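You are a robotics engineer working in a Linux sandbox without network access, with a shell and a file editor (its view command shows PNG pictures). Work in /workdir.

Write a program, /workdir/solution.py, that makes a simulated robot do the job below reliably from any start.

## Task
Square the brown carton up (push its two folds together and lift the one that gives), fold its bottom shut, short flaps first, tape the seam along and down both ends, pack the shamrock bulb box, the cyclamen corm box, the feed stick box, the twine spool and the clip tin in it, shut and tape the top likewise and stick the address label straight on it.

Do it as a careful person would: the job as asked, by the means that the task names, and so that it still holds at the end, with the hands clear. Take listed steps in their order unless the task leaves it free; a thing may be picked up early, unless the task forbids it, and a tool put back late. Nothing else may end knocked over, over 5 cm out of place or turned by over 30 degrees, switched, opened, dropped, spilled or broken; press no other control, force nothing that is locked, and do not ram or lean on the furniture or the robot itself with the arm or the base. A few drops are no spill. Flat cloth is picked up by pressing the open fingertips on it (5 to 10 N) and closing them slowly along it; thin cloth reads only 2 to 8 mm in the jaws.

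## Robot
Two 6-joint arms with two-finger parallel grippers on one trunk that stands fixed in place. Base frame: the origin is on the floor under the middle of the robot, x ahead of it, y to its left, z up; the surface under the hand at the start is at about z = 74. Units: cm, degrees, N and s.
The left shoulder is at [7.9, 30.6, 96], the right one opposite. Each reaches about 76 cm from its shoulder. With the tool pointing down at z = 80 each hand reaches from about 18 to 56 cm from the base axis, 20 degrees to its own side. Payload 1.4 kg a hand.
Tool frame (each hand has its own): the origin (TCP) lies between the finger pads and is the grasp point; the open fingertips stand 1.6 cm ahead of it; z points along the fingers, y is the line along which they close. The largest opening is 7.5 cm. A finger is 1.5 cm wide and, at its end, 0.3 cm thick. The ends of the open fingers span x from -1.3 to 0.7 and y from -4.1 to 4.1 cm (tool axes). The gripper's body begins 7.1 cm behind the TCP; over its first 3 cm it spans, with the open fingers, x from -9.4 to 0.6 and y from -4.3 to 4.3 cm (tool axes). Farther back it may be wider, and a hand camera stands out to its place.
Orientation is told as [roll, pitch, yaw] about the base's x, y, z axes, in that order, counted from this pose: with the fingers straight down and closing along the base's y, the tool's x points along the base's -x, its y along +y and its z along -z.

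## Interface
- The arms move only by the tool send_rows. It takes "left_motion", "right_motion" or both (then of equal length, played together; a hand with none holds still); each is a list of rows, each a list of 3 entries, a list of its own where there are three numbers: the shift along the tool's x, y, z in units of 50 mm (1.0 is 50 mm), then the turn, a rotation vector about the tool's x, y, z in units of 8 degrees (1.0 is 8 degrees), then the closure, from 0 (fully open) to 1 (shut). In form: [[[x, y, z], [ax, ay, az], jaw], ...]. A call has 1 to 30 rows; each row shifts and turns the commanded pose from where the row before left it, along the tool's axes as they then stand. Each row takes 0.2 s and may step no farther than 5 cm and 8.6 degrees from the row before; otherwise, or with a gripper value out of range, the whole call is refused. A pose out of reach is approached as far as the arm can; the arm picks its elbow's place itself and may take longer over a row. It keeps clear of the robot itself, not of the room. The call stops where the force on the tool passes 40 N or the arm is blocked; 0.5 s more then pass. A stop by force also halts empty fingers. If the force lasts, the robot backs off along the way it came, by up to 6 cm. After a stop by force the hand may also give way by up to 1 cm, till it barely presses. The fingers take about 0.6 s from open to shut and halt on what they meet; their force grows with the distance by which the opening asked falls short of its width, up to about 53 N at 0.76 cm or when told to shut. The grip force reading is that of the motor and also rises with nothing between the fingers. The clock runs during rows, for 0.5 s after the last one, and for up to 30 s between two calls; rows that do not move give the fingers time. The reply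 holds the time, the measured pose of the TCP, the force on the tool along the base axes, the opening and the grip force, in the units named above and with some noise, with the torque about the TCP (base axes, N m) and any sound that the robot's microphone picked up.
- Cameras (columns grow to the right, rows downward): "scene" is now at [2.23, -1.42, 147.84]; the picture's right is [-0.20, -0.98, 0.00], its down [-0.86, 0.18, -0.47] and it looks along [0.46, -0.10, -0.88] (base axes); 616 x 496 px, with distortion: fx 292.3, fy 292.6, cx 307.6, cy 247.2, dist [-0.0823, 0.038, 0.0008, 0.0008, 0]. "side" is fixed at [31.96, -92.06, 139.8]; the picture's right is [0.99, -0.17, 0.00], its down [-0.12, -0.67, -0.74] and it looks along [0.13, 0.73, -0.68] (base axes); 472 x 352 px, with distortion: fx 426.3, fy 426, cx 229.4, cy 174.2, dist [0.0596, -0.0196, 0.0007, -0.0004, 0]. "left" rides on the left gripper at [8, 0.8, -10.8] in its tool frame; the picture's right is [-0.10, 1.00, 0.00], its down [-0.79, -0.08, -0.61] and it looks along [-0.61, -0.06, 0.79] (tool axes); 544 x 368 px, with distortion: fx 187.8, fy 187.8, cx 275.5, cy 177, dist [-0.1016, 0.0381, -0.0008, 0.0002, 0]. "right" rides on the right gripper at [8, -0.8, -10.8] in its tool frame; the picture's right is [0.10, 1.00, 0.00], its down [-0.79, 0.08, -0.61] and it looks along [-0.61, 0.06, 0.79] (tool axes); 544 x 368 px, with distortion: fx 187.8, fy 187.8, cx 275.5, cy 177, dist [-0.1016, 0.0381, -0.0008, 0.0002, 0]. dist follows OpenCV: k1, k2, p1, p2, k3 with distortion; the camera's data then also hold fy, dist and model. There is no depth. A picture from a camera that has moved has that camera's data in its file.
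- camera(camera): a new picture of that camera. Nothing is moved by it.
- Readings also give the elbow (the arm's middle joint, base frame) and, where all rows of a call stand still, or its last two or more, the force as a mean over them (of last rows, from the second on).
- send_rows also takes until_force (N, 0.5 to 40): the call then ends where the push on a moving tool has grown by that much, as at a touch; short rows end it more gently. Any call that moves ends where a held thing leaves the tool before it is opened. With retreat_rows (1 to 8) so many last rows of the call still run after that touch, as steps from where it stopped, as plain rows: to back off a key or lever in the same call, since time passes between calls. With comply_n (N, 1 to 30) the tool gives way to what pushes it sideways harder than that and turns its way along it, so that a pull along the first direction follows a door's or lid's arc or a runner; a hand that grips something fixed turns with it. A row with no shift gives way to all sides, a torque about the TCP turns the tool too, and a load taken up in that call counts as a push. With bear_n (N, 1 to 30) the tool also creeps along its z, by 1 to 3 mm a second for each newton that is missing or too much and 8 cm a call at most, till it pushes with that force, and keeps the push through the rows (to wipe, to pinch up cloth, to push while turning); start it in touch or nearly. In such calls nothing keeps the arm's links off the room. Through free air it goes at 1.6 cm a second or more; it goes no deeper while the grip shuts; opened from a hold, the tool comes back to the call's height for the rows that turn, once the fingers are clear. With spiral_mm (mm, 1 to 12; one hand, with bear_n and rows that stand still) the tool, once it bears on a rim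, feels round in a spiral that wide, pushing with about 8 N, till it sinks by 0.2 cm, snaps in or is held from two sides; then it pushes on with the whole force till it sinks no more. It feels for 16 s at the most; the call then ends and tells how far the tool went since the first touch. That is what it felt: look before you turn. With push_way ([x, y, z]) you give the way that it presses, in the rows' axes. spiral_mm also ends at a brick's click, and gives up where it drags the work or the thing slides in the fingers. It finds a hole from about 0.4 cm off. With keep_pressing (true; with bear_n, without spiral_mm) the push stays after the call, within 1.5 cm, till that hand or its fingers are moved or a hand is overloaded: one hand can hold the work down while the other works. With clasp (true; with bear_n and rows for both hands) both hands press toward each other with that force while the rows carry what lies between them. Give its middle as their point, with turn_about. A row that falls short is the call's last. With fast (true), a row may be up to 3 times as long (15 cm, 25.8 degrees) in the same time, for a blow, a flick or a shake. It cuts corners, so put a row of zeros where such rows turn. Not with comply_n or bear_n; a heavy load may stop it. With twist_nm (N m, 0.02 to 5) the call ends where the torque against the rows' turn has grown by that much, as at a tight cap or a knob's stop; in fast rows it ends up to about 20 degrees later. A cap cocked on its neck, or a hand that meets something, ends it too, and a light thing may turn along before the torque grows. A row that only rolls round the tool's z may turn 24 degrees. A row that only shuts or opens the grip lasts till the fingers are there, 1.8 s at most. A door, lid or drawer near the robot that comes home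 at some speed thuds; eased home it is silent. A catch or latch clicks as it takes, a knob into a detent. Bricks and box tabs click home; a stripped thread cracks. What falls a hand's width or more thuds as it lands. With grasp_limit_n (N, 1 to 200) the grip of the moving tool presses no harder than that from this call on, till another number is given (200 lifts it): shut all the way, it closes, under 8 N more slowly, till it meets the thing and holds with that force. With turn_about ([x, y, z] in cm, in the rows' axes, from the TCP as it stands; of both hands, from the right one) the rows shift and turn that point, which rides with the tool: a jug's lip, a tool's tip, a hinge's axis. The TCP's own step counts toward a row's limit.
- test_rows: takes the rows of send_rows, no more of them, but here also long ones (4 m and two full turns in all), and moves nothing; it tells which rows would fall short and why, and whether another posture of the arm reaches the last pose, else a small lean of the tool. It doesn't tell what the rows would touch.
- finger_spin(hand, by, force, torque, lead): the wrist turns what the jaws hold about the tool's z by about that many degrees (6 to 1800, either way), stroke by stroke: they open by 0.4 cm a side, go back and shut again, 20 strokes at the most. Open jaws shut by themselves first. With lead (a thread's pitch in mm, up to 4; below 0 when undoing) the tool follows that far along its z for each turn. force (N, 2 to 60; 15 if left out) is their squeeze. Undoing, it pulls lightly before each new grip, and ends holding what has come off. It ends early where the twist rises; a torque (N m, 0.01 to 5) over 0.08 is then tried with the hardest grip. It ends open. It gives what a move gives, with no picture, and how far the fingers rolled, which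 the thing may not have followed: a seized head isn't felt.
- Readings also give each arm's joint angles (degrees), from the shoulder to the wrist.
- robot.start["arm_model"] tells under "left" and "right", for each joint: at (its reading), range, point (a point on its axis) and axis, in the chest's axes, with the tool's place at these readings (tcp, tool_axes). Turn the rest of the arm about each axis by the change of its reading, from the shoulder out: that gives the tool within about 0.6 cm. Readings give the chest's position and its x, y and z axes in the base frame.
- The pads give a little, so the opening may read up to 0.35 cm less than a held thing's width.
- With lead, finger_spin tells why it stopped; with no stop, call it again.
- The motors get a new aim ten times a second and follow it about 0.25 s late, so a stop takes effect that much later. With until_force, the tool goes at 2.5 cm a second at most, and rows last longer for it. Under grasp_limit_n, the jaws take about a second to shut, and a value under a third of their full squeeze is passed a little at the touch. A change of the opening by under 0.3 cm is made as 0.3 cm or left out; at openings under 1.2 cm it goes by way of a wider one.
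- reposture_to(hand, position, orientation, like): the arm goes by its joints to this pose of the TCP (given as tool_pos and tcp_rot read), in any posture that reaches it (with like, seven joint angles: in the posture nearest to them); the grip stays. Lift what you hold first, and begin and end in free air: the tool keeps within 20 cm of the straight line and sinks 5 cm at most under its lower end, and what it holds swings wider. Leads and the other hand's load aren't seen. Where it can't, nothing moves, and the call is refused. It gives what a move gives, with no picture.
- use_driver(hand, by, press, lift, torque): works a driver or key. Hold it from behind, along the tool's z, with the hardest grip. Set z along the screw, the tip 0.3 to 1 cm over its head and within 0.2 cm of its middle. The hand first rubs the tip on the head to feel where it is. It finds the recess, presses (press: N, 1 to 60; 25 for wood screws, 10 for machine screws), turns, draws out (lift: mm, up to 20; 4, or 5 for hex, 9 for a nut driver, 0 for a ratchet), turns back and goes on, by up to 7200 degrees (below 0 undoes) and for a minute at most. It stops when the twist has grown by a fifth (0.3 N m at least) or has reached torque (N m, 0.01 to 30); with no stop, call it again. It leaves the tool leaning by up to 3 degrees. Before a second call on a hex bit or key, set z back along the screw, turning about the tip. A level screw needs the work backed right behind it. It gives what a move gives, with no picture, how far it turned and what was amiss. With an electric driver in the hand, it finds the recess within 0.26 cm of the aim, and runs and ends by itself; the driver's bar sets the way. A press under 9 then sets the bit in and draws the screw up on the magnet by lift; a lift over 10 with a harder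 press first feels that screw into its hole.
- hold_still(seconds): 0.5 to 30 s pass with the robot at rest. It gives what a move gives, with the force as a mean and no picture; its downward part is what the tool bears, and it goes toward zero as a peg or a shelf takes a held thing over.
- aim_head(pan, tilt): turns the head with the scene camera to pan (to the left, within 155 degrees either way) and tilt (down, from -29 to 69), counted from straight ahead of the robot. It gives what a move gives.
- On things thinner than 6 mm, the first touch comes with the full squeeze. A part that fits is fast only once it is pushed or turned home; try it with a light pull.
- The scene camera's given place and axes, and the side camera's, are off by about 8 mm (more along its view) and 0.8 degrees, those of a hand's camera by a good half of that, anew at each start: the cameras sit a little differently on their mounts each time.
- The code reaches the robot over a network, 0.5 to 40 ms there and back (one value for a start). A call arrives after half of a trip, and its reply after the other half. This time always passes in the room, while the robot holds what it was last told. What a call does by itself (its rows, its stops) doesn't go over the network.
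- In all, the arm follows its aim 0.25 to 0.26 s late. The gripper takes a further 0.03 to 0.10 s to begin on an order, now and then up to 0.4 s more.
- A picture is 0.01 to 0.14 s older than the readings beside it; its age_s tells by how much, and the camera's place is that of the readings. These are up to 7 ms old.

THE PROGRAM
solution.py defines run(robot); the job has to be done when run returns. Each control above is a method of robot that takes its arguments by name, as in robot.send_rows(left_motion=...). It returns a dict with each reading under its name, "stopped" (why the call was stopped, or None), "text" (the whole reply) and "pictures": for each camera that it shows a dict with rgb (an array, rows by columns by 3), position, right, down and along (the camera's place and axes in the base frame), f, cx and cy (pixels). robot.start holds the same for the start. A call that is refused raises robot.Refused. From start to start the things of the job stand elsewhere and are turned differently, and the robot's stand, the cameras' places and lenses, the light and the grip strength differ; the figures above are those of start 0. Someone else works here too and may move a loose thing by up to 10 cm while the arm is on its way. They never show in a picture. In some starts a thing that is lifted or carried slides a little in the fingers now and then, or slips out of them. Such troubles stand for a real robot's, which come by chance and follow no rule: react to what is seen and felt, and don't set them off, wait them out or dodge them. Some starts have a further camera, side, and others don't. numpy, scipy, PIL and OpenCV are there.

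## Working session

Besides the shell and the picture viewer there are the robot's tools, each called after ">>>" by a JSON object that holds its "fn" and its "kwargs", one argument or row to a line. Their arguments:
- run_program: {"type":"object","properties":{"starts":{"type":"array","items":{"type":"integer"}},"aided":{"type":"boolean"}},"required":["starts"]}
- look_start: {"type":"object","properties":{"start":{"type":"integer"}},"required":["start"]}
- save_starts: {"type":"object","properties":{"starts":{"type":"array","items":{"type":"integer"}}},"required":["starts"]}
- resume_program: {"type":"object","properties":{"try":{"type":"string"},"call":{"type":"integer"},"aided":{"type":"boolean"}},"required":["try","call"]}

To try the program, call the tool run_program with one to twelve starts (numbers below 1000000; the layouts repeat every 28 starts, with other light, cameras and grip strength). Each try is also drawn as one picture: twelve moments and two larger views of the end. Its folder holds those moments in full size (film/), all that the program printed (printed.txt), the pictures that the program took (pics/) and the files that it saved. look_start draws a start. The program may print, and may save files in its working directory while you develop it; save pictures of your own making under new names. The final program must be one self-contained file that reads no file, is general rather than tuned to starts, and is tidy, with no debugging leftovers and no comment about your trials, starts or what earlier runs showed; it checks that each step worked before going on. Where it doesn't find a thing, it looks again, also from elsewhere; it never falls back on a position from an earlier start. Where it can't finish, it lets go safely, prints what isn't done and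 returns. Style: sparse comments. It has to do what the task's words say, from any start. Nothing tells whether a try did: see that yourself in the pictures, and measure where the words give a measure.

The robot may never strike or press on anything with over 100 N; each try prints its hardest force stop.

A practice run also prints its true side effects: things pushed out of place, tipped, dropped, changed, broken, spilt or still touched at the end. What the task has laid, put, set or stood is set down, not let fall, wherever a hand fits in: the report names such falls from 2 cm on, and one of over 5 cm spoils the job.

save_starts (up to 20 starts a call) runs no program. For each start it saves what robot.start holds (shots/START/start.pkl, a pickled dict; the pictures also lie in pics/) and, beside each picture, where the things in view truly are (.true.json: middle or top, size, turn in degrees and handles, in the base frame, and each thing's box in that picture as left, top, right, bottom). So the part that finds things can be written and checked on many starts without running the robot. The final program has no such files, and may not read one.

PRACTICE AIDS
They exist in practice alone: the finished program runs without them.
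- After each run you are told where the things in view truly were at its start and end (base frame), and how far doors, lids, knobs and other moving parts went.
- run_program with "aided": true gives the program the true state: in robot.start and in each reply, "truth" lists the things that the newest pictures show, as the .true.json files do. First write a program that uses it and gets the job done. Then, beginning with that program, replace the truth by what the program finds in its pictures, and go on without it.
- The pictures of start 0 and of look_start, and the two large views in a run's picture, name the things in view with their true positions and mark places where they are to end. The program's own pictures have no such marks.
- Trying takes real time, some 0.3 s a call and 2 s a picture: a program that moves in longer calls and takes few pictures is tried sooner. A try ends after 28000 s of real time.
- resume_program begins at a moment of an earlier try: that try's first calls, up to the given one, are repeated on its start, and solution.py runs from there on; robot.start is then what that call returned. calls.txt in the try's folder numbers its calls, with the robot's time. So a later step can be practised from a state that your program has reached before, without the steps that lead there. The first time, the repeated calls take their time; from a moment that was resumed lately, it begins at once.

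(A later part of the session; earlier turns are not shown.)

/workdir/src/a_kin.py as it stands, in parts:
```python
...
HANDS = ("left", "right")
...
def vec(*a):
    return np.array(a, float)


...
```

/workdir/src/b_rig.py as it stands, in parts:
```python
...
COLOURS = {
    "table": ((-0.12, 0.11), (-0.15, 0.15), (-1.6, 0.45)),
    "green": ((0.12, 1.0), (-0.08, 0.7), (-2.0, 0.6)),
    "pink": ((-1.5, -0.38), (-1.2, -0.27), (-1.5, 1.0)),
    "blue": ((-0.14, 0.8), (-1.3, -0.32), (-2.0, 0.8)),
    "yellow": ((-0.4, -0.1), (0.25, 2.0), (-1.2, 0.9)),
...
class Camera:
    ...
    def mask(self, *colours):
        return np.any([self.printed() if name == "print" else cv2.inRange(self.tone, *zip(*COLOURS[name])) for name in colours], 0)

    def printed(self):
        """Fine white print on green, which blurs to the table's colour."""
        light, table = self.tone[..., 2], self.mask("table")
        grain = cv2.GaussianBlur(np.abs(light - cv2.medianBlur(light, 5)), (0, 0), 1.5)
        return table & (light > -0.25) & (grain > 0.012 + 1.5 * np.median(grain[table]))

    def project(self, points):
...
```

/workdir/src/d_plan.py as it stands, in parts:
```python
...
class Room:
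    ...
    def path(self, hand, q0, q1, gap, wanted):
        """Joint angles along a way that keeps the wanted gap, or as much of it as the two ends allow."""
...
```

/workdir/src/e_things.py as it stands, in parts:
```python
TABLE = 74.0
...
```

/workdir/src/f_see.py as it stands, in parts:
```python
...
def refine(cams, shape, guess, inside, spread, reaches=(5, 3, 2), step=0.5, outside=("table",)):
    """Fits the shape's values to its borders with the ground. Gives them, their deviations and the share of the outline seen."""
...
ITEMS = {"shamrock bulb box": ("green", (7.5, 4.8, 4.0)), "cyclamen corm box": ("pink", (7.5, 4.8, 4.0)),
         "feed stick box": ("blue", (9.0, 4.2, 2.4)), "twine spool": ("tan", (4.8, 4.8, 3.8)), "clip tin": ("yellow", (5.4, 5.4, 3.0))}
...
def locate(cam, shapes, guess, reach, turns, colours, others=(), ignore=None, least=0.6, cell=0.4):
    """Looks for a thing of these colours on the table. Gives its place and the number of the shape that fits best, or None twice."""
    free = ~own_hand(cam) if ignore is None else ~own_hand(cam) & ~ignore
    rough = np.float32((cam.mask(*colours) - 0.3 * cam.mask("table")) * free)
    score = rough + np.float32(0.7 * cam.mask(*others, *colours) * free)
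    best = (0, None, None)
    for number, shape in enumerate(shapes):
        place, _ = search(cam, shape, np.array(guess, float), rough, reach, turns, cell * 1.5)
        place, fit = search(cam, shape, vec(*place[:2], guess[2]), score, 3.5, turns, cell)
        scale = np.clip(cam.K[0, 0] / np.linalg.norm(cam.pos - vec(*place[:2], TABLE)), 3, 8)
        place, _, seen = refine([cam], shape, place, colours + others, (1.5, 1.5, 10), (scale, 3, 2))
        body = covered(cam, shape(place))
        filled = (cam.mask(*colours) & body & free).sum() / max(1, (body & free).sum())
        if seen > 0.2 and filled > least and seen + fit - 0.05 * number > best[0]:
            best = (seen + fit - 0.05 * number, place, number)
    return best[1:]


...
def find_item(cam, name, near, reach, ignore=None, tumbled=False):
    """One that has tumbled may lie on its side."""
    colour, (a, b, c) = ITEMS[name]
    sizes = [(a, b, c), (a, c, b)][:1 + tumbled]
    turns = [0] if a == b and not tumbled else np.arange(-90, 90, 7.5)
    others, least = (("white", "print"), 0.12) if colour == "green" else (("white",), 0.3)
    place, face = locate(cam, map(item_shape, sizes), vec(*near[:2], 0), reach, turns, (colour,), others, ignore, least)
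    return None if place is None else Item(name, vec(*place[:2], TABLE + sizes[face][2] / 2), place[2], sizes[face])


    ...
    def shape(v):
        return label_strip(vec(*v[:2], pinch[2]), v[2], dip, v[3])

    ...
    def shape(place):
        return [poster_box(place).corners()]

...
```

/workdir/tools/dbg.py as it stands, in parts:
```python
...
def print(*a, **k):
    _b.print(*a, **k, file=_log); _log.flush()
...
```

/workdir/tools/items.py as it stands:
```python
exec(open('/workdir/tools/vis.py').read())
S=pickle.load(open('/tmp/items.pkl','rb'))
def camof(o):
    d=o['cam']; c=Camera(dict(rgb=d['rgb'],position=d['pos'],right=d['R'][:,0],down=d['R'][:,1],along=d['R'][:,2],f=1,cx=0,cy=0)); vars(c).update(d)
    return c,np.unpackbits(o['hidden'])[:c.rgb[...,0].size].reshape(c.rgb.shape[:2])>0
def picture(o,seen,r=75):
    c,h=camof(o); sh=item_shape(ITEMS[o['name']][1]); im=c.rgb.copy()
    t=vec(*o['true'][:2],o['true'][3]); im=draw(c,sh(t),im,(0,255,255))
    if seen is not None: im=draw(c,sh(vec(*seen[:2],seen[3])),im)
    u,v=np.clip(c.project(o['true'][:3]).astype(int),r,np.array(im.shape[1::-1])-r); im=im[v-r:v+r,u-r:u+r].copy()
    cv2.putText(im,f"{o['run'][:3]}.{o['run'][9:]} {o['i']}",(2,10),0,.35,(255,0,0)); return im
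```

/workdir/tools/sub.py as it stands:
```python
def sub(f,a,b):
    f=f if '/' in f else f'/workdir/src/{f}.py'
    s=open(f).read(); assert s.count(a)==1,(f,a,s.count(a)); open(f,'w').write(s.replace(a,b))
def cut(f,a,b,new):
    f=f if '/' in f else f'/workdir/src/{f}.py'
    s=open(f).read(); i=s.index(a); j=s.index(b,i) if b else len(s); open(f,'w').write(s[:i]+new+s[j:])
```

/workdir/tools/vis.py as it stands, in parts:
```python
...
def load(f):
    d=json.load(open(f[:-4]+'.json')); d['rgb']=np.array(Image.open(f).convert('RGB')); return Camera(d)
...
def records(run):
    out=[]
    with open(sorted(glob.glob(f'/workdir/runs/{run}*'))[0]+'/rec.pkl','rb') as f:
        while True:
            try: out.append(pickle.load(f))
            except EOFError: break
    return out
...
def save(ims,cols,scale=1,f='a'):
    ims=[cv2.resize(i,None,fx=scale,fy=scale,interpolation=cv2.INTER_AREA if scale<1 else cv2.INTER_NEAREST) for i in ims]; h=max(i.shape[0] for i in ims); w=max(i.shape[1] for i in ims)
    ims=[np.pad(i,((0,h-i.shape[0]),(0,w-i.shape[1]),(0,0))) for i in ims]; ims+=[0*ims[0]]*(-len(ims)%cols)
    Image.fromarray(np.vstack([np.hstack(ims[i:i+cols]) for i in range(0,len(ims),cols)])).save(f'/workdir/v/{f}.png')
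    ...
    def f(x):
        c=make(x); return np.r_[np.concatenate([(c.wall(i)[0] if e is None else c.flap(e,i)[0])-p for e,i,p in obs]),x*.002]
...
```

```bash
cd /workdir && cat src/g_eyes.py
```

```text
ASIDE = {"left": (vec(20, 54, 102), rpy(0, -15, 55)), "right": (vec(17, -58, 101), rpy(0, -15, -65))}
REST = {"left": (vec(26, 46, 102), rpy(0, -20, 25)), "right": (vec(24, -52, 103), rpy(0, -20, -40))}
SWEEP = {"left": [(-10, 40, 60, 65, 35, -80), (20, 20, 130, -45, -70, -75), (30, 35, 90, 75, -50, -65),
                  (30, 20, 90, 75, -45, 80), (-5, 30, 90, 65, 40, 65), (-15, 30, 110, -35, 65, 65)],
         "right": [(-25, 20, 95, 75, 40, -85), (30, 0, 125, 55, -65, -105), (30, 35, 90, 75, -50, -65),
                   (25, 0, 130, 65, -65, 40), (15, -25, 120, 45, 40, 65), (-25, 5, 125, 65, 45, 100)]}


def gun_boxes(place):
    middle, axes = lying_gun(place)
    parts = {"roll": ((3.9, 1), 0, (10.5, 6.2, 5.8)), "roll across": ((3.9, 1), 90, (10.5, 6.2, 5.8)),
             "nose": ((10.5, -3.4), -20, (10, 5, 5.8)), "handle": ((-8.4, -1.65), 0, (14, 3, 3.4))}
    return {"gun " + key: Box(middle + axes @ vec(*at, 0), turn(Z, place[2] + yaw), size) for key, (at, yaw, size) in parts.items()}


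class Eyes:
    """What is known of the things, and the looks that keep it true."""

    def __init__(self, robot):
        self.rig = Rig(robot)
        self.room = Room(self.rig)
        self.carton = self.gun = self.home = self.grip = self.feeder = self.table = self.sought = None
        self.items, self.packed, self.loads = {}, {}, {}
        self.tumbled, self.tacked, self.taped = set(), set(), set()

    def take_up(self, hand, name, points, put_back):
        """Notes what the hand holds, its outline in the tool's frame, and how to be rid of it."""
        self.loads[hand], self.room.held[hand] = (name, self.rig.opening(hand), put_back), points

    def unload(self, hand):
        self.loads.pop(hand, None)
        self.rig.arms[hand].weight = NO_PUSH
        self.room.held[hand] = np.zeros((0, 3))

    def slipped(self, hand):
        stop = self.rig.last["stopped"] or ""
        return hand in self.loads and (self.rig.opening(hand) < self.loads[hand][1] - 1.5 or f"({hand} hand): the held thing left" in stop)

    def check(self, arrived):
        for hand in filter(self.slipped, HANDS):
            raise Failed(f"the {self.loads[hand][0]} has slipped from the {hand} hand")
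        if not arrived:
            raise Failed(f"a move was cut short: {self.rig.last['stopped'] or 'out of reach'}")

    def must(self, paths, **options):
        self.check(self.rig.follow(paths, **options))

    def go(self, hand, p, R, jaw=None, wanted=2.5, **more):
        self.check(self.room.travel(hand, p, R, jaw, wanted, extra=self.carton.panels() if self.carton else (), **more))

    def rest(self, *hands, poses=REST):
        for hand in hands:
            if np.linalg.norm(self.rig.goal[hand][0] - poses[hand][0]) > 2:
                self.go(hand, *poses[hand], wanted=3)

    def survey(self):
        """Finds all things, and the arms' errors from many views of the table and the flat carton."""
        rig, room = self.rig, self.room
        room.boxes = {"low": Box((70, 0, 70), np.eye(3), (106, 200, 28)), "far": Box((80, -20, 90), np.eye(3), (46, 120, 26))}
        rig.head(-15, 52)
        for _ in range(3):
            self.rest(*HANDS, poses=ASIDE)
            cams = [rig.look("scene")]
            flat = find_flat(cams[0])
            if flat is None:
                rig.head(-15 + room.rng.uniform(-15, 15), 56)
                continue
            self.table, flat = calibrate(rig, cams, find_table(cams[0]), flat, (8, 4, 3))
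            middle = vec(*flat[:2], 0) + heading(flat[2]) * 8.5
            for hand in HANDS:
                for q in SWEEP[hand]:
                    self.go(hand, *chain(hand, q + np.eye(6)[0] * bearing(middle - shoulder(hand)))[2:], wanted=3)
                    rig.wait(0.5)
                    cams.append(rig.look(hand))
                self.rest(hand, poses=ASIDE)
            cams.append(rig.look("scene"))
            after, _, seen = refine(cams[-1:], flat_carton, flat, ("card",), (2, 2, 5))
            if seen > 0.5 and (np.abs(after - flat) < (0.4, 0.4, 1)).all():
                break
        else:
            raise Failed("the flat carton was not found lying still")
        self.table, flat = calibrate(rig, cams, self.table, flat, (30, 20, 10, 5, 3))
        self.carton = lying_carton(flat, heading(flat[2]), 2)
        poster = poster_box(find_poster(cams[-1], self.table))
        room.boxes = {"table": table_box(*self.table, 8), "poster": Box(poster.middle + poster.axes[:, 0], poster.axes, poster.half * 2 + (3, 2, 2))}
        front, left = self.table
        self.seek("label", self.see_feeder, vec(front + 30, left - 30, 0), 25, cams[-1])
        self.seek("tape gun", self.see_gun, vec(front + 25, left - 95, 0), 25, cams[-1])
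        for name in ITEMS:
            self.seek(name, partial(self.see_item, name), vec(front + 30, left - 25, 0), 36, cams[-1])

    def seek(self, name, see, near, reach, cam=None):
        """Looks from the head, then with the arms out of the view, then through a hand's camera."""
        rig = self.rig
        if see(cam or rig.look("scene"), near, reach):
            return
        self.rest(*HANDS, poses=ASIDE)
        if see(rig.look("scene"), near, max(reach, 25)):
            return
        hand = HANDS[int(near[1] < -15)]
        for swing in (0, 25, -25):
            way = bearing(near - shoulder(hand)) + swing
            self.go(hand, shoulder(hand) + heading(way) * 34 + Z * 9, rpy(0, -35, way))
            if see(rig.look(hand), near, max(reach, 25)):
                return
        raise Failed(f"the {name} was not found")

    def look_again(self, hand, name, see, near):
        """From where the hand hovers; a thing that was just found from elsewhere is not sought a second time."""
        just, self.sought = self.sought == name, None
        if not see(self.rig.look(hand), near, 12) and not just:
            self.seek(name, see, near, 12)
            self.sought = name

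    def hidden(self, cam, *but):
        """The pixels that show something other than the open table: known large things and the arms."""
        solids = [b.corners() for key, b in self.room.boxes.items() if not key.startswith(("table", "item", "feeder label", *but))]
        mask = covered(cam, solids + [b.corners() for b in self.carton.panels()], 2)
        mask |= ~covered(cam, [Box(vec(*self.table, TABLE) + (35, -60, 2.5), np.eye(3), (74, 124, 5)).corners()])
        return mask | arms_in_view(self.rig, cam)

    def see_feeder(self, cam, near, reach):
        place = find_feeder(cam, near, reach, self.hidden(cam, "feeder"))
        if place is not None:
            self.feeder = place
            self.room.boxes.update(feeder_boxes(place, 7.5))
        return place is not None

    def see_gun(self, cam, near, reach):
        place = find_gun(cam, near, reach, self.hidden(cam, "gun"))
        if place is not None:
            self.gun = place
            self.room.boxes.update(gun_boxes(place))
        return place is not None

    def see_item(self, name, cam, near, reach):
        item = find_item(cam, name, near, reach, self.hidden(cam), name in self.tumbled)
        if item:
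            self.note(item)
        return item is not None

    def note(self, item):
        self.items[item.name] = item
        self.room.boxes["item " + item.name] = item.box()

    def see_carton(self, *guesses, reach=4.0):
        """Measures the carton where it is expected or, failing that, farther round."""
        guesses = guesses or [self.carton]
        self.carton = guesses[0]
        for attempt, (far, turns) in enumerate(((reach, 14), (13, 35), (20, 60))):
            cam = self.rig.look("scene")
            shears = [c.but(shear=c.shear + more) for c in guesses for more in (0, -25, 20)[:3 if attempt and c.limp and c.shear > 70 else 1]]
            fits = [track(cam, c, far, turns, 12 * (c.limp and c.shear > 5)) for c in shears]
            carton, seen, wrong = max(fits, key=lambda fit: fit[1] - 3 * fit[2] - mislit(cam, fit[0]))
            if seen > (0.18 if moved(guesses[0], carton) < 2 else 0.3) and wrong < 0.12:
                self.carton = carton
                return carton
        raise Failed("the carton does not stand as it should")

    def see_tube(self, near, angles):
        return self.see_carton(*(lying_carton(near.wall(0)[0], near.axes[:, 0], a) for a in angles), reach=6)
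```

```bash
cd /workdir && cp -r src old/src20 && python3 - <<'E'
import sys; sys.path.insert(0,'tools')
from sub import *
sub('b_rig','''        return np.any([self.printed() if name == "print" else cv2.inRange(self.tone, *zip(*COLOURS[name])) for name in colours], 0)

    def printed(self):
        """Fine white print on green, which blurs to the table's colour."""
        light, table = self.tone[..., 2], self.mask("table")
        grain = cv2.GaussianBlur(np.abs(light - cv2.medianBlur(light, 5)), (0, 0), 1.5)
        return table & (light > -0.25) & (grain > 0.012 + 1.5 * np.median(grain[table]))
''','''        return np.any([cv2.inRange(self.tone, *zip(*COLOURS[name])) if name in COLOURS else getattr(self, name) for name in colours], 0)

    @cached_property
    def printed(self):
        """Fine white print on green, which blurs to the table's colour."""
        light, table = self.tone[..., 2], self.mask("table")
        grain = cv2.GaussianBlur(np.abs(light - cv2.medianBlur(light, 5)), (0, 0), 1.5)
        return table & (light > -0.25) & (grain > 0.012 + 1.5 * np.median(grain[table]))

    @cached_property
    def sheen(self):
        """Green in glare: of the table's colour, but bluer than the table round it."""
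        table = self.mask("table")
        blue = cv2.GaussianBlur(self.tone[..., 0] - self.tone[..., 1], (0, 0), 1.0)
        around = cv2.medianBlur(np.uint8(np.clip(blue * table * 400 + 128, 0, 255)), 121) / 400 - 0.32
        return cv2.morphologyEx(np.uint8(table & (blue > around + 0.055)), cv2.MORPH_OPEN, np.ones((3, 3))) > 0
''')
sub('f_see','''    others, least = (("white", "print"), 0.12) if colour == "green" else (("white",), 0.3)
    place, face = locate(cam, map(item_shape, sizes), vec(*near[:2], 0), reach, turns, (colour,), others, ignore, least)''','''    colours, others, least = (("green", "sheen"), ("white", "printed"), 0.12) if colour == "green" else ((colour,), ("white",), 0.3)
    place, face = locate(cam, map(item_shape, sizes), vec(*near[:2], 0), reach, turns, colours, others, ignore, least)''')
E
head -12 src/a_kin.py; grep -n "functools" src/*.py; sed -i 's/from functools import \(.*\)/from functools import cached_property, \1/' src/a_kin.py; head -12 src/a_kin.py | grep functools; python3 /tmp/v4.py shamrock
```

```text
import re
from contextlib import suppress
from functools import lru_cache, partial
from itertools import product

import numpy as np
import cv2
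from scipy.optimize import least_squares
from scipy.spatial.distance import cdist
from scipy.spatial.transform import Rotation

HANDS = ("left", "right")
src/a_kin.py:3:from functools import lru_cache, partial
from functools import cached_property, lru_cache, partial
shamrock scene 0 70 lost 2 [ 0.25  0.38 17.6 ] [ 1.  2. 44.] 104.3/47 108.21/65 108.21/76L 108.21/87L
shamrock scene 1 70 lost 1 [ 0.24  0.39 17.2 ] [ 1.  3. 35.] 104.3/47 108.21/65L 108.21/76 108.21/87
shamrock hand  0 89 lost 1 [0.25 0.72 4.08] [ 1.  2. 29.] 104.17/284 111.25/331L 111.27/60
shamrock hand  1 89 lost 1 [0.24 0.71 3.97] [ 0.  1. 29.] 111.25/331L 111.27/60
```

```bash
cd /workdir && cat > /tmp/v5.py <<'E'
exec(open('/workdir/tools/items.py').read())
res=pickle.load(open('/tmp/res.pkl','rb'))
ims=[]
for k,r in res.items():
    o=S[k]
    bad=[s for s in r if s is None or np.linalg.norm((s-o['true'])[:2])>1.2]
    if bad:
        c,h=camof(o); im=picture(o,bad[0],r=90)
        m=c.rgb.copy()//2; m[c.sheen]=(255,0,255); m[c.mask('green')]=(0,255,0); m[h]//=3
        r_=90;u,v=np.clip(c.project(o['true'][:3]).astype(int),r_,np.array(m.shape[1::-1])-r_)
        ims+= [im,m[v-r_:v+r_,u-r_:u+r_]]
save(ims[:24],6,1.3)
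E
python3 /tmp/v5.py
```

```text
(no output)
```

View /workdir/v/a.png

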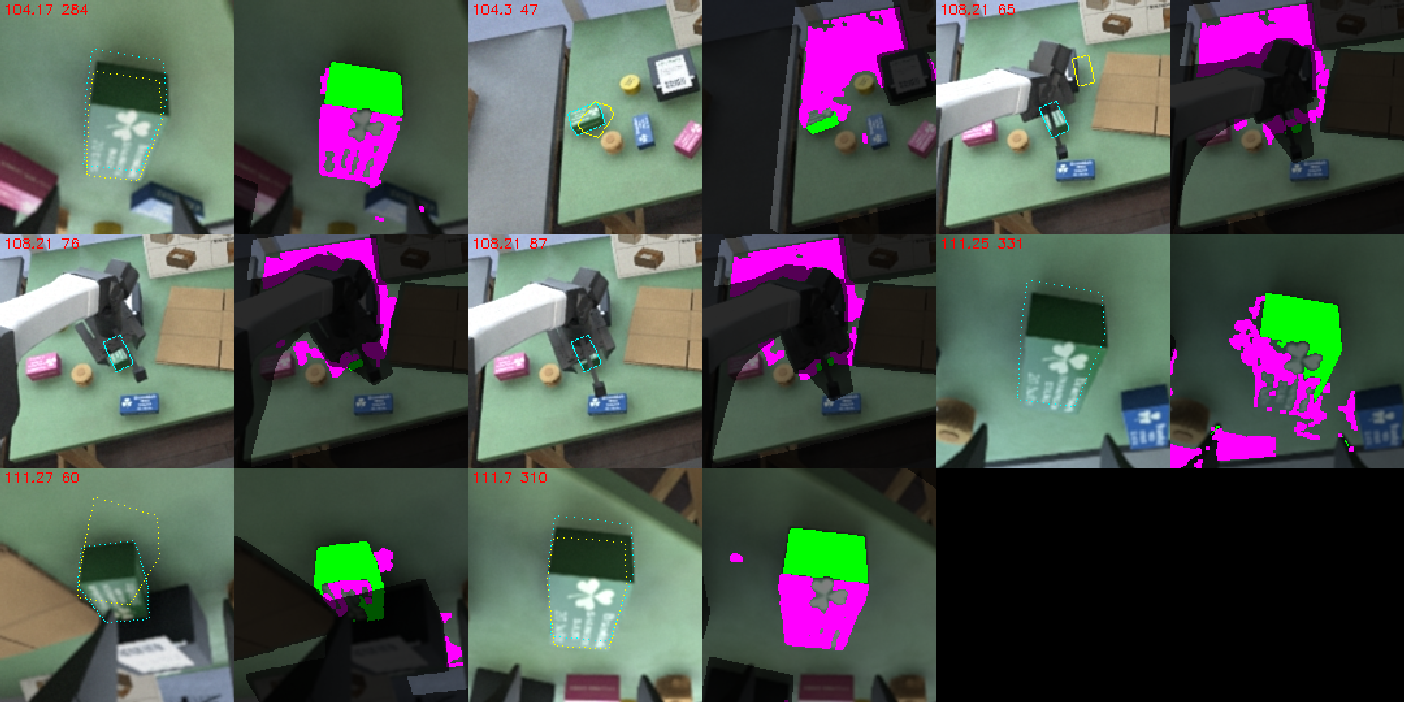

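```bash
cd /workdir && python3 - <<'E'
import sys; sys.path.insert(0,'tools')
from sub import *
sub('f_see','''    colours, others, least = (("green", "sheen"), ("white", "printed"), 0.12) if colour == "green" else ((colour,), ("white",), 0.3)
''','''    colours = ("green", "sheen") if colour == "green" and cam.name in HANDS else (colour,)
    others, least = (("white", "printed"), 0.12) if colour == "green" else (("white",), 0.3)
''')
sub('f_see','''        scale = np.clip(cam.K[0, 0] / np.linalg.norm(cam.pos - vec(*place[:2], TABLE)), 3, 8)
        place, _, seen = refine([cam], shape, place, colours + others, (1.5, 1.5, 10), (scale, 3, 2))''','''        scale = cam.K[0, 0] / np.linalg.norm(cam.pos - vec(*place[:2], TABLE))
        place, _, seen = refine([cam], shape, place, colours + others, (1.5, 1.5, 10), [reach for reach in (15, 8, 4) if reach < 2.2 * scale] + [3, 2])''')
E
python3 /tmp/v4.py; python3 /tmp/v5.py
```

```text
shamrock scene 0 70 lost 3 [0.27 0.37 0.5 ] [1. 3. 6.] 108.21/65L 108.21/76L 108.21/87L
shamrock scene 1 70 lost 3 [0.23 0.37 0.53] [1. 3. 6.] 108.21/65L 108.21/76L 108.21/87L
shamrock hand  0 89 lost 2 [0.24 0.68 1.23] [1. 1. 5.] 111.25/331L 111.27/60L
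shamrock hand  1 89 lost 2 [0.24 0.68 1.23] [1. 1. 4.] 111.25/331L 111.27/60L
cyclamen scene 0 75 lost 1 [0.1  0.21 0.33] [1. 1. 2.] 108.16/58L
cyclamen scene 1 75 lost 1 [0.11 0.21 0.32] [1. 1. 3.] 108.16/58L
cyclamen hand  0 91 lost 1 [0.28 0.79 1.28] [0. 1. 3.] 108.16/57L
cyclamen hand  1 91 lost 0 [0.27 0.77 1.28] [0. 1. 3.] 
feed sti scene 0 66 lost 0 [0.09 0.27 0.43] [1. 2. 4.] 
feed sti scene 1 66 lost 0 [0.1  0.27 0.46] [1. 3. 4.] 
feed sti hand  0 88 lost 0 [0.27 0.71 2.32] [0. 1. 2.] 111.5/423
feed sti hand  1 88 lost 0 [0.27 0.71 2.32] [0. 1. 2.] 111.5/423
twine sp scene 0 68 lost 0 [0.09 0.24 0.36] [0. 0. 0.] 
twine sp scene 1 68 lost 0 [0.09 0.24 0.35] [0. 0. 0.] 
twine sp hand  0 63 lost 0 [0.34 0.71 1.  ] [0. 0. 0.] 
twine sp hand  1 63 lost 0 [0.34 0.78 1.12] [0. 0. 0.] 
clip tin scene 0 65 lost 0 [0.13 0.36 0.38] [0. 0. 0.] 
clip tin scene 1 65 lost 0 [0.14 0.36 0.38] [0. 0. 0.] 
clip tin hand  0 71 lost 0 [0.29 0.58 1.27] [0. 0. 0.] 
clip tin hand  1 71 lost 0 [0.28 0.57 1.27] [0. 0. 0.] 
```

View /workdir/v/a.png

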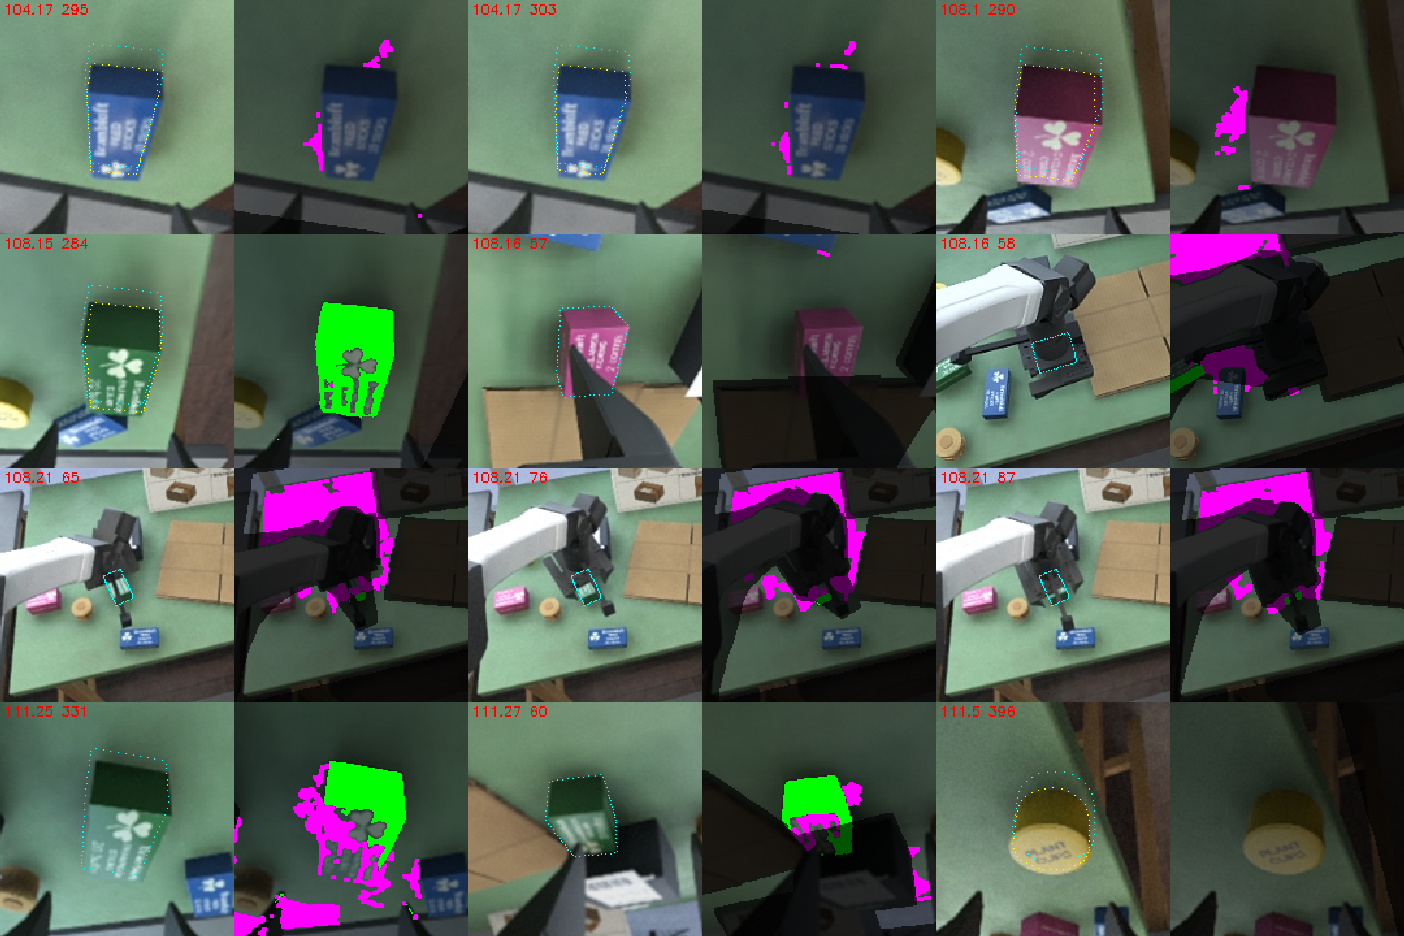

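```bash
cd /workdir && cat tools/dbg.py | head -120; ls runs | tail -40 | tr '\n' ' '
```

```text
# ---- debugging helpers (development only)
import time as _time
np.set_printoptions(precision=2, suppress=True, linewidth=200)
_SKIP = ("_tool_pos","_tcp_rot","_ft_force","_torque","_opening","_gripper_force","_joint angles","_elbow","chest ","head pan","clock","joints allow","mean force","stops so far")
def extra(r):
    return " | ".join(l for l in r["text"].split("\n") if not any(s in l for s in _SKIP))
def show(rig, tag, hands=HANDS):
    r = rig.last
    for h in hands:
        p, R = rig.pose(h)
        print(f"#{Proxy.me.n} {tag} {h[0]} p{p.round(1)} e{(p-rig.goal[h][0]).round(1)} rpy{to_rpy(R).round(0)} er{rotvec(R@rig.goal[h][1].T).round(1)} F{rig.force(h).round(1)} m{margin(h,*rig.reading(h)):.0f} o{rig.opening(h)}")
    e = extra(r)
    if e or r["stopped"]: print("     >>", r["stopped"], e[:400])
def truth(rig, key="carton", full=False):
    out=[]
    for t in Proxy.me.newest.get("truth", []):
        if key in t["name"]:
            n=t["name"].replace("brown carton","C")
            if full: print("   ", t)
            elif "now" in t: out.append(f"{n.replace(' bottom flap','-B').replace(' top flap','-T')}={t['now']:.0f}")
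            else: out.append(f"{n}@{t.get('centre',t.get('top'))} y{t.get('yaw')} t{t.get('tilt')}")
    if out: print("     T:", "; ".join(out))
import builtins as _b
_log = open("log.txt", "w")
def print(*a, **k):
    _b.print(*a, **k, file=_log); _log.flush()
import pickle as _pk, traceback as _tb
class Proxy:
    """Records replies; on a resume, hands the recorded ones back first."""
    def __init__(self, robot, source=None, upto=0):
        self.robot, self.n, self.old, self.upto = robot, 0, [], upto
        self.out = open("rec.pkl", "wb"); self.source=source
        if source:
            with open(source + "/rec.pkl", "rb") as f:
                for _ in range(upto + 1): self.old.append(_pk.load(f))
            self.Refused = robot.Refused if robot else Exception
            self.start = self.unpack(self.old[0][2]); _pk.dump(self.old[0], self.out)
        else:
            self.Refused = robot.Refused
            self.start = robot.start; _pk.dump(("start", {}, self.pack(robot.start)), self.out)
        Proxy.me = self; self.newest = self.start
    def pack(self, r):
        r = dict(r); r["pictures"] = {k: dict(v, rgb=cv2.imencode(".png", np.ascontiguousarray(v["rgb"]))[1]) for k, v in r.get("pictures", {}).items()}
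        return r
    def unpack(self, r):
        r = dict(r); r["pictures"] = {k: dict(v, rgb=cv2.imdecode(v["rgb"], 1)) for k, v in r["pictures"].items()}
        return r
    def __getattr__(self, name):
        def call(**k):
            if self.n < self.upto:
                self.n += 1
                rec = self.old[self.n]
                if rec[0] != name: raise RuntimeError(f"replay differs at {self.n}: {rec[0]} vs {name}")
                for key in k:
                    if key.endswith("motion"):
                        a, b = ([r[0] + r[1] + [r[2]] for r in d.get(key, [])] for d in (k, rec[1]))
                        if np.shape(a) != np.shape(b) or np.abs(np.sum(a, 0) - np.sum(b, 0)).max() > 0.03: print("!! replay rows differ at", self.n)
                _pk.dump(rec, self.out)
                if self.n == self.upto: print("======== live from", self.n)
                self.newest = self.unpack(rec[2]); return self.newest
            if self.robot is None: raise SystemExit("end of record")
            r = getattr(self.robot, name)(**k)
            self.n += 1
            _pk.dump((name, k, self.pack(r)), self.out); self.out.flush()
            self.newest = r
            return r
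        return call

def devcal(rig,start):
    for h in HANDS: rig.arms[h].errors=np.array(DEVCAL[f"{start}{h}"]); rig.sync(h)
def T(name):
    for t in Proxy.me.newest.get("truth", []):
        if t["name"]==name: return t

CAM_AT=vec(8,0,-10.8); CAM_WAY=unit(vec(-.2,0,.98))
def observe(room,hand,eye,target):
    best=None
    for a in range(0,360,10):
        d=unit(target-eye); C=aim(d,turn(d,a)@np.cross(d,Z+vec(.01,0,0))); R=C@aim(CAM_WAY,X).T; p=eye-R@CAM_AT
        m=min(room.rig.arms[hand].reach(p,R),25,room.gap(hand,p,R)*4)
        if best is None or m>best[0]: best=(m,p,R)
    print('observe',best[0]); room.travel(hand,*best[1:])
def room4(rig):
    room=Room(rig)
    room.boxes['table']=Box((65,-15,70),np.eye(3),(70,120,8))
    room.boxes['feeder']=Box((61,14,77.8),np.eye(3),(15,12,7.6))
    room.boxes['poster']=Box((80,-20,90),np.eye(3),(16,50,34))
    room.boxes['items']=Box((53,27,76),np.eye(3),(38,32,4))
    return room
def report(room,hand,poses,tag=''):
    print(tag,hand,f'cost {room.cost:.1f} margins',[round(room.rig.arms[hand].reach(p,R)) for p,R in poses],'z',poses[0][1][:,2],poses[-1][1][:,2],'x',poses[0][1][:,0],poses[-1][1][:,0])
def poses_of(poses,jaw=None,pushes=None,point=vec(0,0,1.6)):
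    return [(p,R,jaw,None if pushes is None else (pushes[i],point)) for i,(p,R) in enumerate(poses)]
def true_carton(guess):
    obs=[];a=guess.shear;fl=guess.flaps.copy();W=('front','right','back','left')
    for t in Proxy.me.newest.get("truth", []):
        w=t['name'].split()
        if t['name']=='brown carton': obs.append((None,0,t['centre']))
        elif 'carton' in w and w[-1]=='wall':
            obs.append((None,W.index(w[2]),t['centre'])); a=180-t['now'] if w[2]=='back' else t['now']
        elif 'carton' in w and w[-1]=='flap':
            e=int(w[3]=='top'); fl[e,W.index(w[2])]=t['now']; obs.append((e,W.index(w[2]),t['pivot']))
    def make(x): return Carton(guess.middle+x[:3],from_rotvec(x[3:6])@guess.axes,a,fl)
    def f(x):
        c=make(x); return np.r_[np.concatenate([(c.wall(i)[0] if e is None else c.flap(e,i)[0])-p for e,i,p in obs]),x*.002]
    r=least_squares(f,np.zeros(6)); c=make(r.x)
    print(f"     carton {c.middle.round(1)} moved{r.x[:3].round(1)} turned{r.x[3:].round(0)} shear {a:.0f} flaps {fl.round().astype(int).tolist()} ({len(obs)} parts, res {np.abs(r.fun).max():.1f})")
    return c

TABLES={0:(30,-95),4:(30,-75),12:(35,-90)}
def room_true(rig,start):
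    room=Room(rig); x,y=TABLES[start]; tr={t['name']:t for t in rig.robot.start['truth']}
    room.boxes['table']=Box((x+35,y+60,70),np.eye(3),(70,120,8))
    room.boxes['poster']=Box((x+50,y+55,90),np.eye(3),(16,60,34))
    for k,t in tr.items():
        if k.endswith(('box','spool','tin')): room.boxes['item '+k]=Box(t['centre'],turn(Z,t['yaw']),t['size'])
    t=tr['address label']; A=turn(Z,t['yaw']); room.boxes['feeder']=Box(vec(*t['centre'][:2],77.8)+A[:,1]*2,A,(12,15,7.6))
    return room

103_start9 104_start0 104_start11 104_start13 104_start17 104_start2 104_start20 104_start22 104_start3 104_start6 104_start7 104_start8 104_start9 105_start8 106_start13 107_start13 108_start1 108_start10 108_start12 108_start14 108_start15 108_start16 108_start18 108_start19 108_start21 108_start23 108_start4 108_start5 111_start13 111_start19 111_start2 111_start20 111_start23 111_start24 111_start25 111_start26 111_start27 111_start5 111_start7 111_start8 
```

```bash
cd /workdir && cat > /tmp/v6.py <<'E'
exec(open('/workdir/tools/vis.py').read())
for d in sorted(glob.glob('/workdir/runs/1[01][481]_*')):
    run=d.split('/')[-1]
    try: st=[pickle.load(open(f,'rb'))['step'] for f in glob.glob(d+'/state*.pkl')]
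    except Exception as e: continue
    n=[int(f.split('state')[-1][:-4]) for f,s in zip(glob.glob(d+'/state*.pkl'),st) if s==7]
    if not n: continue
    rs=records(run+'/../'+run) if False else None
    out=[]
    with open(d+'/rec.pkl','rb') as f:
        for i in range(n[0]+6):
            try: r=pickle.load(f)
            except EOFError: break
            if 'truth' in r[2] and r[0]=='camera' and i>n[0]-12: out.append({t['name']:t for t in r[2]['truth']})
    T={}
    for o in out: T.update(o)
    print(run,' '.join(f"{name[:4]} {T[name]['centre'][2]-ITEMS[name][1][2]/2-74.7:.1f}/{T[name].get('tilt',0):.0f}" for name in ITEMS if name in T))
E
python3 /tmp/v6.py
```

```text
104_start0 sham -0.7/0 cycl -0.7/0 feed -0.7/0 twin -0.7/0 clip -0.7/0
104_start11 sham -0.7/0 cycl -0.7/0 feed -0.7/0 twin -0.7/0 clip -0.7/0
104_start13 sham -0.7/0 cycl -0.7/0 feed -0.7/0 twin -0.7/0 clip -0.7/0
104_start17 sham -0.7/0 cycl -0.7/0 feed -0.7/0 twin -0.7/0 clip -0.7/0
104_start2 sham -0.7/0 cycl -0.7/0 feed 0.2/90 twin -0.7/0 clip -0.7/0
104_start22 sham -0.7/0 cycl -0.7/0 feed -0.7/0 twin -0.7/0 clip -0.7/0
104_start3 sham -0.7/0 cycl -0.7/0 feed -0.7/0 twin -0.7/0 clip -0.7/0
104_start6 sham -0.7/0 cycl -0.7/0 feed -0.7/0 twin -0.7/0 clip -0.7/0
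104_start7 sham -0.7/0 cycl -0.7/0 feed -0.7/0 twin -0.7/0 clip -0.7/0
104_start8 sham -0.7/0 cycl -0.7/0 feed -0.7/0 twin -0.7/0 clip -0.7/0
104_start9 sham -0.7/0 cycl -0.7/0 feed -0.7/0 twin -0.7/0 clip -0.7/0
108_start1 sham 0.4/90 cycl 0.0/0 feed 0.0/0 twin -0.3/0 clip 0.0/0
108_start10 sham 0.0/0 cycl 0.0/0 feed 0.0/0 twin 0.5/90 clip 0.8/85
108_start12 sham 0.0/0 cycl 0.0/0 feed 0.0/0 twin -0.0/0 clip 1.0/43
108_start14 sham 0.0/0 cycl 0.0/0 feed 0.0/0 twin -0.3/0 clip 0.0/0
108_start15 sham 0.4/90 cycl 0.0/0 feed 0.0/0 twin -0.0/0 clip 1.0/44
108_start16 sham 0.0/0 cycl 0.0/0 feed 0.0/0 twin 0.5/90 clip 0.8/82
108_start18 sham 0.0/0 cycl 0.0/0 feed 0.0/0 twin -0.3/0 clip 0.0/0
108_start21 sham 0.0/0 cycl 0.0/0 feed 0.0/0 twin 0.5/90 clip -0.3/0
108_start23 sham 0.2/1 cycl 0.1/1 feed 0.1/1 twin -0.4/0 clip 0.1/1
108_start4 sham 0.1/0 cycl 0.1/0 feed 0.0/0 twin 1.2/34 clip 0.0/0
111_start13 sham 0.0/0 cycl 0.0/0 feed 0.0/0 twin -0.0/0 clip -0.3/0
111_start19 sham 0.2/1 cycl 0.5/89 feed 0.2/1 twin -0.4/0 clip 1.4/43
111_start2 sham 1.9/90 cycl 0.1/1 feed 0.1/1 twin 0.1/1 clip -0.4/0
111_start23 sham 0.3/1 cycl 0.1/1 feed 0.2/1 twin 0.4/79 clip 1.2/85
111_start24 sham 0.0/0 cycl 0.4/90 feed 0.0/0 twin -0.0/0 clip 1.0/53
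111_start25 sham 0.4/90 cycl 0.0/0 feed 0.0/0 twin -0.3/0 clip 1.1/85
111_start26 sham 0.0/0 cycl 0.0/0 feed 0.0/0 twin -0.3/0 clip 0.0/0
111_start27 sham 0.0/0 cycl 0.1/0 feed 0.1/0 twin -0.0/0 clip 1.0/50
111_start5 sham 0.0/0 cycl 0.4/90 feed 0.0/0 twin -0.3/0 clip 0.0/0
111_start7 sham 0.0/0 cycl 0.0/0 feed 0.0/0 twin 0.4/82 clip 0.0/0
111_start8 sham 0.1/2 cycl 0.3/2 feed 0.3/2 twin 0.1/2 clip 0.9/42
```

```bash
cd /workdir && cat > /tmp/v7.py <<'E'
exec(open('/workdir/tools/vis.py').read())
for run in sys.argv[1:]:
    d=glob.glob('/workdir/runs/'+run)[0]
    st={pickle.load(open(f,'rb'))['step']:int(f.split('state')[-1][:-4]) for f in glob.glob(d+'/state*.pkl')}
    last={}
    print(run,st[6],st[7])
    with open(d+'/rec.pkl','rb') as f:
        for i in range(st[7]+3):
            r=pickle.load(f)
            if i>=st[6] and 'truth' in r[2]:
                for t in r[2]['truth']:
                    if t['name'] in ITEMS:
                        v=(np.round(t['centre'],1),t.get('tilt',0))
                        o=last.get(t['name'])
                        if o is None or np.abs(o[0]-v[0]).max()>0.6 or abs(o[1]-v[1])>8:
                            if o is not None: print('  ',i,r[0][:4],t['name'][:5],v[0],v[1], 'R',r[2].get('right_tool_pos'),r[2].get('right_opening'))
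                            last[t['name']]=v
E
python3 /tmp/v7.py 111_start24 111_start23
```

```text
111_start24 270 357
   278 send twine [37.1 11.4 79.9] 1 R [36.37, 12.61, 82.03] 4.74
   279 send twine [ 39.4 -20.6  97.5] 3 R [39.12, -21.06, 99.13] 4.7
   280 send twine [ 36.6 -20.1  80.9] 1 R [36.28, -20.51, 82.42] 4.7
   281 send twine [ 36.7 -20.   76.7] 1 R [36.42, -20.36, 78.12] 4.7
   283 send twine [ 36.1 -20.1  76.6] 0 R [39.2, -20.81, 99.31] 5.9
   290 send cycla [25.3 29.2 77.8] 0 R [24.14, 29.61, 82.1] 4.68
   291 send cycla [46.8  0.  90.5] 7 R [46.38, 0.53, 94.57] 4.68
   292 send cycla [ 40.  -31.1  95.9] 3 R [40.19, -30.48, 99.59] 4.68
   292 send twine [ 34.9 -22.9  76.6] 0 R [40.19, -30.48, 99.59] 4.68
   293 send cycla [ 37.4 -31.5  78.9] 1 R [37.62, -30.74, 82.61] 4.68
   293 send twine [ 34.5 -20.9  76.6] 0 R [37.62, -30.74, 82.61] 4.68
   294 send cycla [ 37.6 -31.7  76.7] 0 R [37.79, -31.19, 79.72] 4.69
   302 send shamr [26.6  2.2 80.3] 1 R [26.11, 1.98, 82.21] 4.68
   303 send shamr [ 39.6 -31.7  95.5] 9 R [39.44, -31.24, 99.4] 4.66
   304 send shamr [ 40.7 -32.1  80.6] 1 R [40.84, -31.38, 84.06] 4.7
   305 send shamr [ 42.4 -32.3  76.7] 0 R [42.38, -31.61, 79.29] 4.91
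   305 send cycla [ 35.9 -32.3  77.1] 90 R [42.38, -31.61, 79.29] 4.91
   307 send cycla [ 35.2 -32.4  77.1] 90 R [39.68, -31.6, 99.94] 6.11
   314 send clip  [24.9 18.7 80.3] 0 R [23.04, -52.55, 103.63] 6.11
   315 send clip  [25.3 -7.7 80.3] 0 R [23.03, -52.55, 103.63] 6.11
   316 send clip  [25.2 -7.8 75.5] 0 R [23.03, -52.55, 103.63] 6.11
   326 send clip  [25.2 -7.9 80. ] 0 R [24.71, -7.1, 81.13] 5.23
   327 send clip  [ 37.6 -26.2  97.6] 2 R [37.27, -25.67, 98.8] 5.2
   328 send shamr [ 41.8 -32.4  76.7] 0 R [34.75, -26.34, 82.04] 5.2
   328 send clip  [ 35.1 -27.1  80.9] 2 R [34.75, -26.34, 82.04] 5.2
   329 send shamr [ 41.8 -33.   76.7] 0 R [34.52, -26.24, 77.84] 5.23
   329 send cycla [ 35.1 -34.   77.1] 90 R [34.52, -26.24, 77.84] 5.23
   329 send twine [ 34.  -21.8  76.6] 0 R [34.52, -26.24, 77.84] 5.23
   329 send clip  [ 34.9 -27.2  77.2] 54 R [34.52, -26.24, 77.84] 5.23
   330 send clip  [ 34.2 -27.3  77.2] 53 R [34.33, -26.36, 77.26] 6.43
   331 send twine [ 33.4 -21.8  76.6] 0 R [37.14, -25.86, 98.66] 6.43
   338 send feed  [39.9 26.5 79.6] 0 R [22.95, -52.38, 103.53] 6.43
   339 send feed  [25.  -0.6 79.3] 1 R [22.95, -52.38, 103.53] 6.43
   340 send feed  [25.1 -0.6 75.2] 0 R [22.95, -52.38, 103.53] 6.43
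   350 send feed  [24.9 -1.  79.7] 1 R [24.24, -1.15, 81.35] 4.1
   351 send feed  [35.4 -9.6 97. ] 19 R [34.72, -9.97, 98.5] 4.1
   352 send feed  [ 36.6 -21.1  97.6] 9 R [36.4, -22.28, 98.86] 4.1
   353 send feed  [ 37.8 -20.6  80.1] 8 R [37.47, -21.6, 81.61] 4.1
   354 send feed  [ 39.  -20.4  76.3] 10 R [38.59, -21.5, 77.76] 4.1
   355 send feed  [ 39.2 -20.4  75.9] 0 R [39.07, -21.39, 77.88] 5.28
   356 send twine [ 32.4 -21.8  76.6] 0 R [36.26, -22.31, 98.45] 5.3
111_start23 294 393
   301 send cycla [29.9 18.5 79.9] 2 R [28.93, 20.06, 82.53] 4.72
   302 send cycla [ 42.3 -21.4  98.1] 7 R [42.15, -20.86, 99.57] 4.72
   303 send cycla [ 39.4 -22.7  81.1] 1 R [39.28, -21.86, 82.4] 4.72
   304 send cycla [ 39.6 -22.6  76.9] 1 R [39.5, -21.87, 78.13] 4.72
   312 send feed  [42.2 21.6 79.2] 1 R [41.46, 22.95, 81.56] 4.09
   313 send feed  [47.8  0.5 95.4] 12 R [47.46, 1.15, 97.19] 4.09
   314 send feed  [ 42.5 -21.7  97.5] 8 R [42.36, -20.9, 98.55] 4.09
   315 send feed  [ 43.8 -21.9  80.8] 8 R [43.59, -21.01, 81.88] 4.09
   316 send feed  [ 45.5 -21.5  77.3] 12 R [45.12, -20.44, 78.35] 4.09
   317 send cycla [ 38.6 -23.   76.9] 0 R [45.07, -20.47, 78.16] 5.28
   317 send feed  [ 45.8 -21.4  76.1] 0 R [45.07, -20.47, 78.16] 5.28
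   318 send feed  [ 44.6 -21.8  76.1] 1 R [42.28, -21.12, 98.48] 5.28
   325 send shamr [34.  37.  80.5] 1 R [24.28, -53.1, 103.59] 5.28
   326 send shamr [29.9  4.3 80.5] 1 R [24.28, -53.09, 103.59] 5.28
   327 send shamr [30.   4.2 76. ] 0 R [24.28, -53.09, 103.59] 5.28
   337 send shamr [29.8  4.1 80.4] 1 R [29.05, 4.67, 82.5] 4.72
   338 send shamr [ 40.4 -10.9  98.1] 6 R [40.43, -11.2, 99.79] 4.72
   339 send shamr [ 42.  -10.5  81.5] 6 R [41.94, -10.59, 83.17] 4.72
   340 send shamr [ 42.3 -10.4  77.1] 6 R [42.22, -10.53, 78.79] 4.72
   349 send twine [44.5 32.7 80.2] 1 R [24.35, -53.1, 103.79] 5.92
   350 send twine [28.   2.5 80.1] 1 R [24.34, -53.1, 103.8] 5.92
   351 send twine [28.   2.2 75.9] 0 R [24.34, -53.1, 103.8] 5.92
   361 send twine [28.   2.1 80.4] 1 R [27.35, 3.62, 81.61] 4.69
   362 send twine [ 40.6 -16.2  98.3] 5 R [40.43, -15.38, 99.91] 4.69
   363 send twine [ 37.9 -17.4  80.7] 2 R [37.66, -16.09, 82.33] 4.69
   364 send shamr [ 42.9 -10.9  76.9] 1 R [38.25, -15.16, 78.75] 4.72
   364 send cycla [ 38.6 -23.6  77.3] 13 R [38.25, -15.16, 78.75] 4.72
   364 send feed  [ 45.  -22.7  76.1] 1 R [38.25, -15.16, 78.75] 4.72
   364 send twine [ 38.6 -16.6  77.7] 57 R [38.25, -15.16, 78.75] 4.72
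   365 send cycla [ 38.4 -24.   76.8] 1 R [38.35, -15.05, 78.84] 5.92
   365 send twine [ 38.2 -15.6  77.1] 76 R [38.35, -15.05, 78.84] 5.92
   374 send clip  [55.9 25.7 79.9] 1 R [24.22, -53.15, 103.6] 5.92
   375 send clip  [29.8  2.4 79.9] 1 R [24.22, -53.14, 103.59] 5.92
   376 send clip  [30.1  2.1 75.5] 0 R [24.21, -53.14, 103.59] 5.92
   386 send clip  [30.   1.6 79.7] 1 R [29.21, 2.92, 81.36] 5.25
   387 send clip  [39.  -2.9 98. ] 35 R [38.52, -2.14, 99.59] 5.25
   388 send clip  [ 38.7 -13.1  98. ] 0 R [38.82, -12.83, 98.96] 5.25
   389 send twine [ 37.4 -15.8  77.2] 78 R [36.21, -12.47, 81.91] 5.25
   389 send clip  [ 36.3 -13.3  81.1] 14 R [36.21, -12.47, 81.91] 5.25
   390 send shamr [ 42.3 -10.6  77. ] 1 R [36.08, -12.3, 77.76] 5.25
   390 send twine [ 37.3 -16.6  77.3] 68 R [36.08, -12.3, 77.76] 5.25
   390 send clip  [ 36.2 -13.2  77.7] 67 R [36.08, -12.3, 77.76] 5.25
   391 send cycla [ 37.7 -24.3  76.8] 1 R [36.29, -12.29, 77.69] 6.44
   391 send feed  [ 44.2 -22.6  76.1] 1 R [36.29, -12.29, 77.69] 6.44
   391 send twine [ 36.1 -16.5  77.1] 79 R [36.29, -12.29, 77.69] 6.44
   391 send clip  [ 35.7 -12.6  77.4] 85 R [36.29, -12.29, 77.69] 6.44
```

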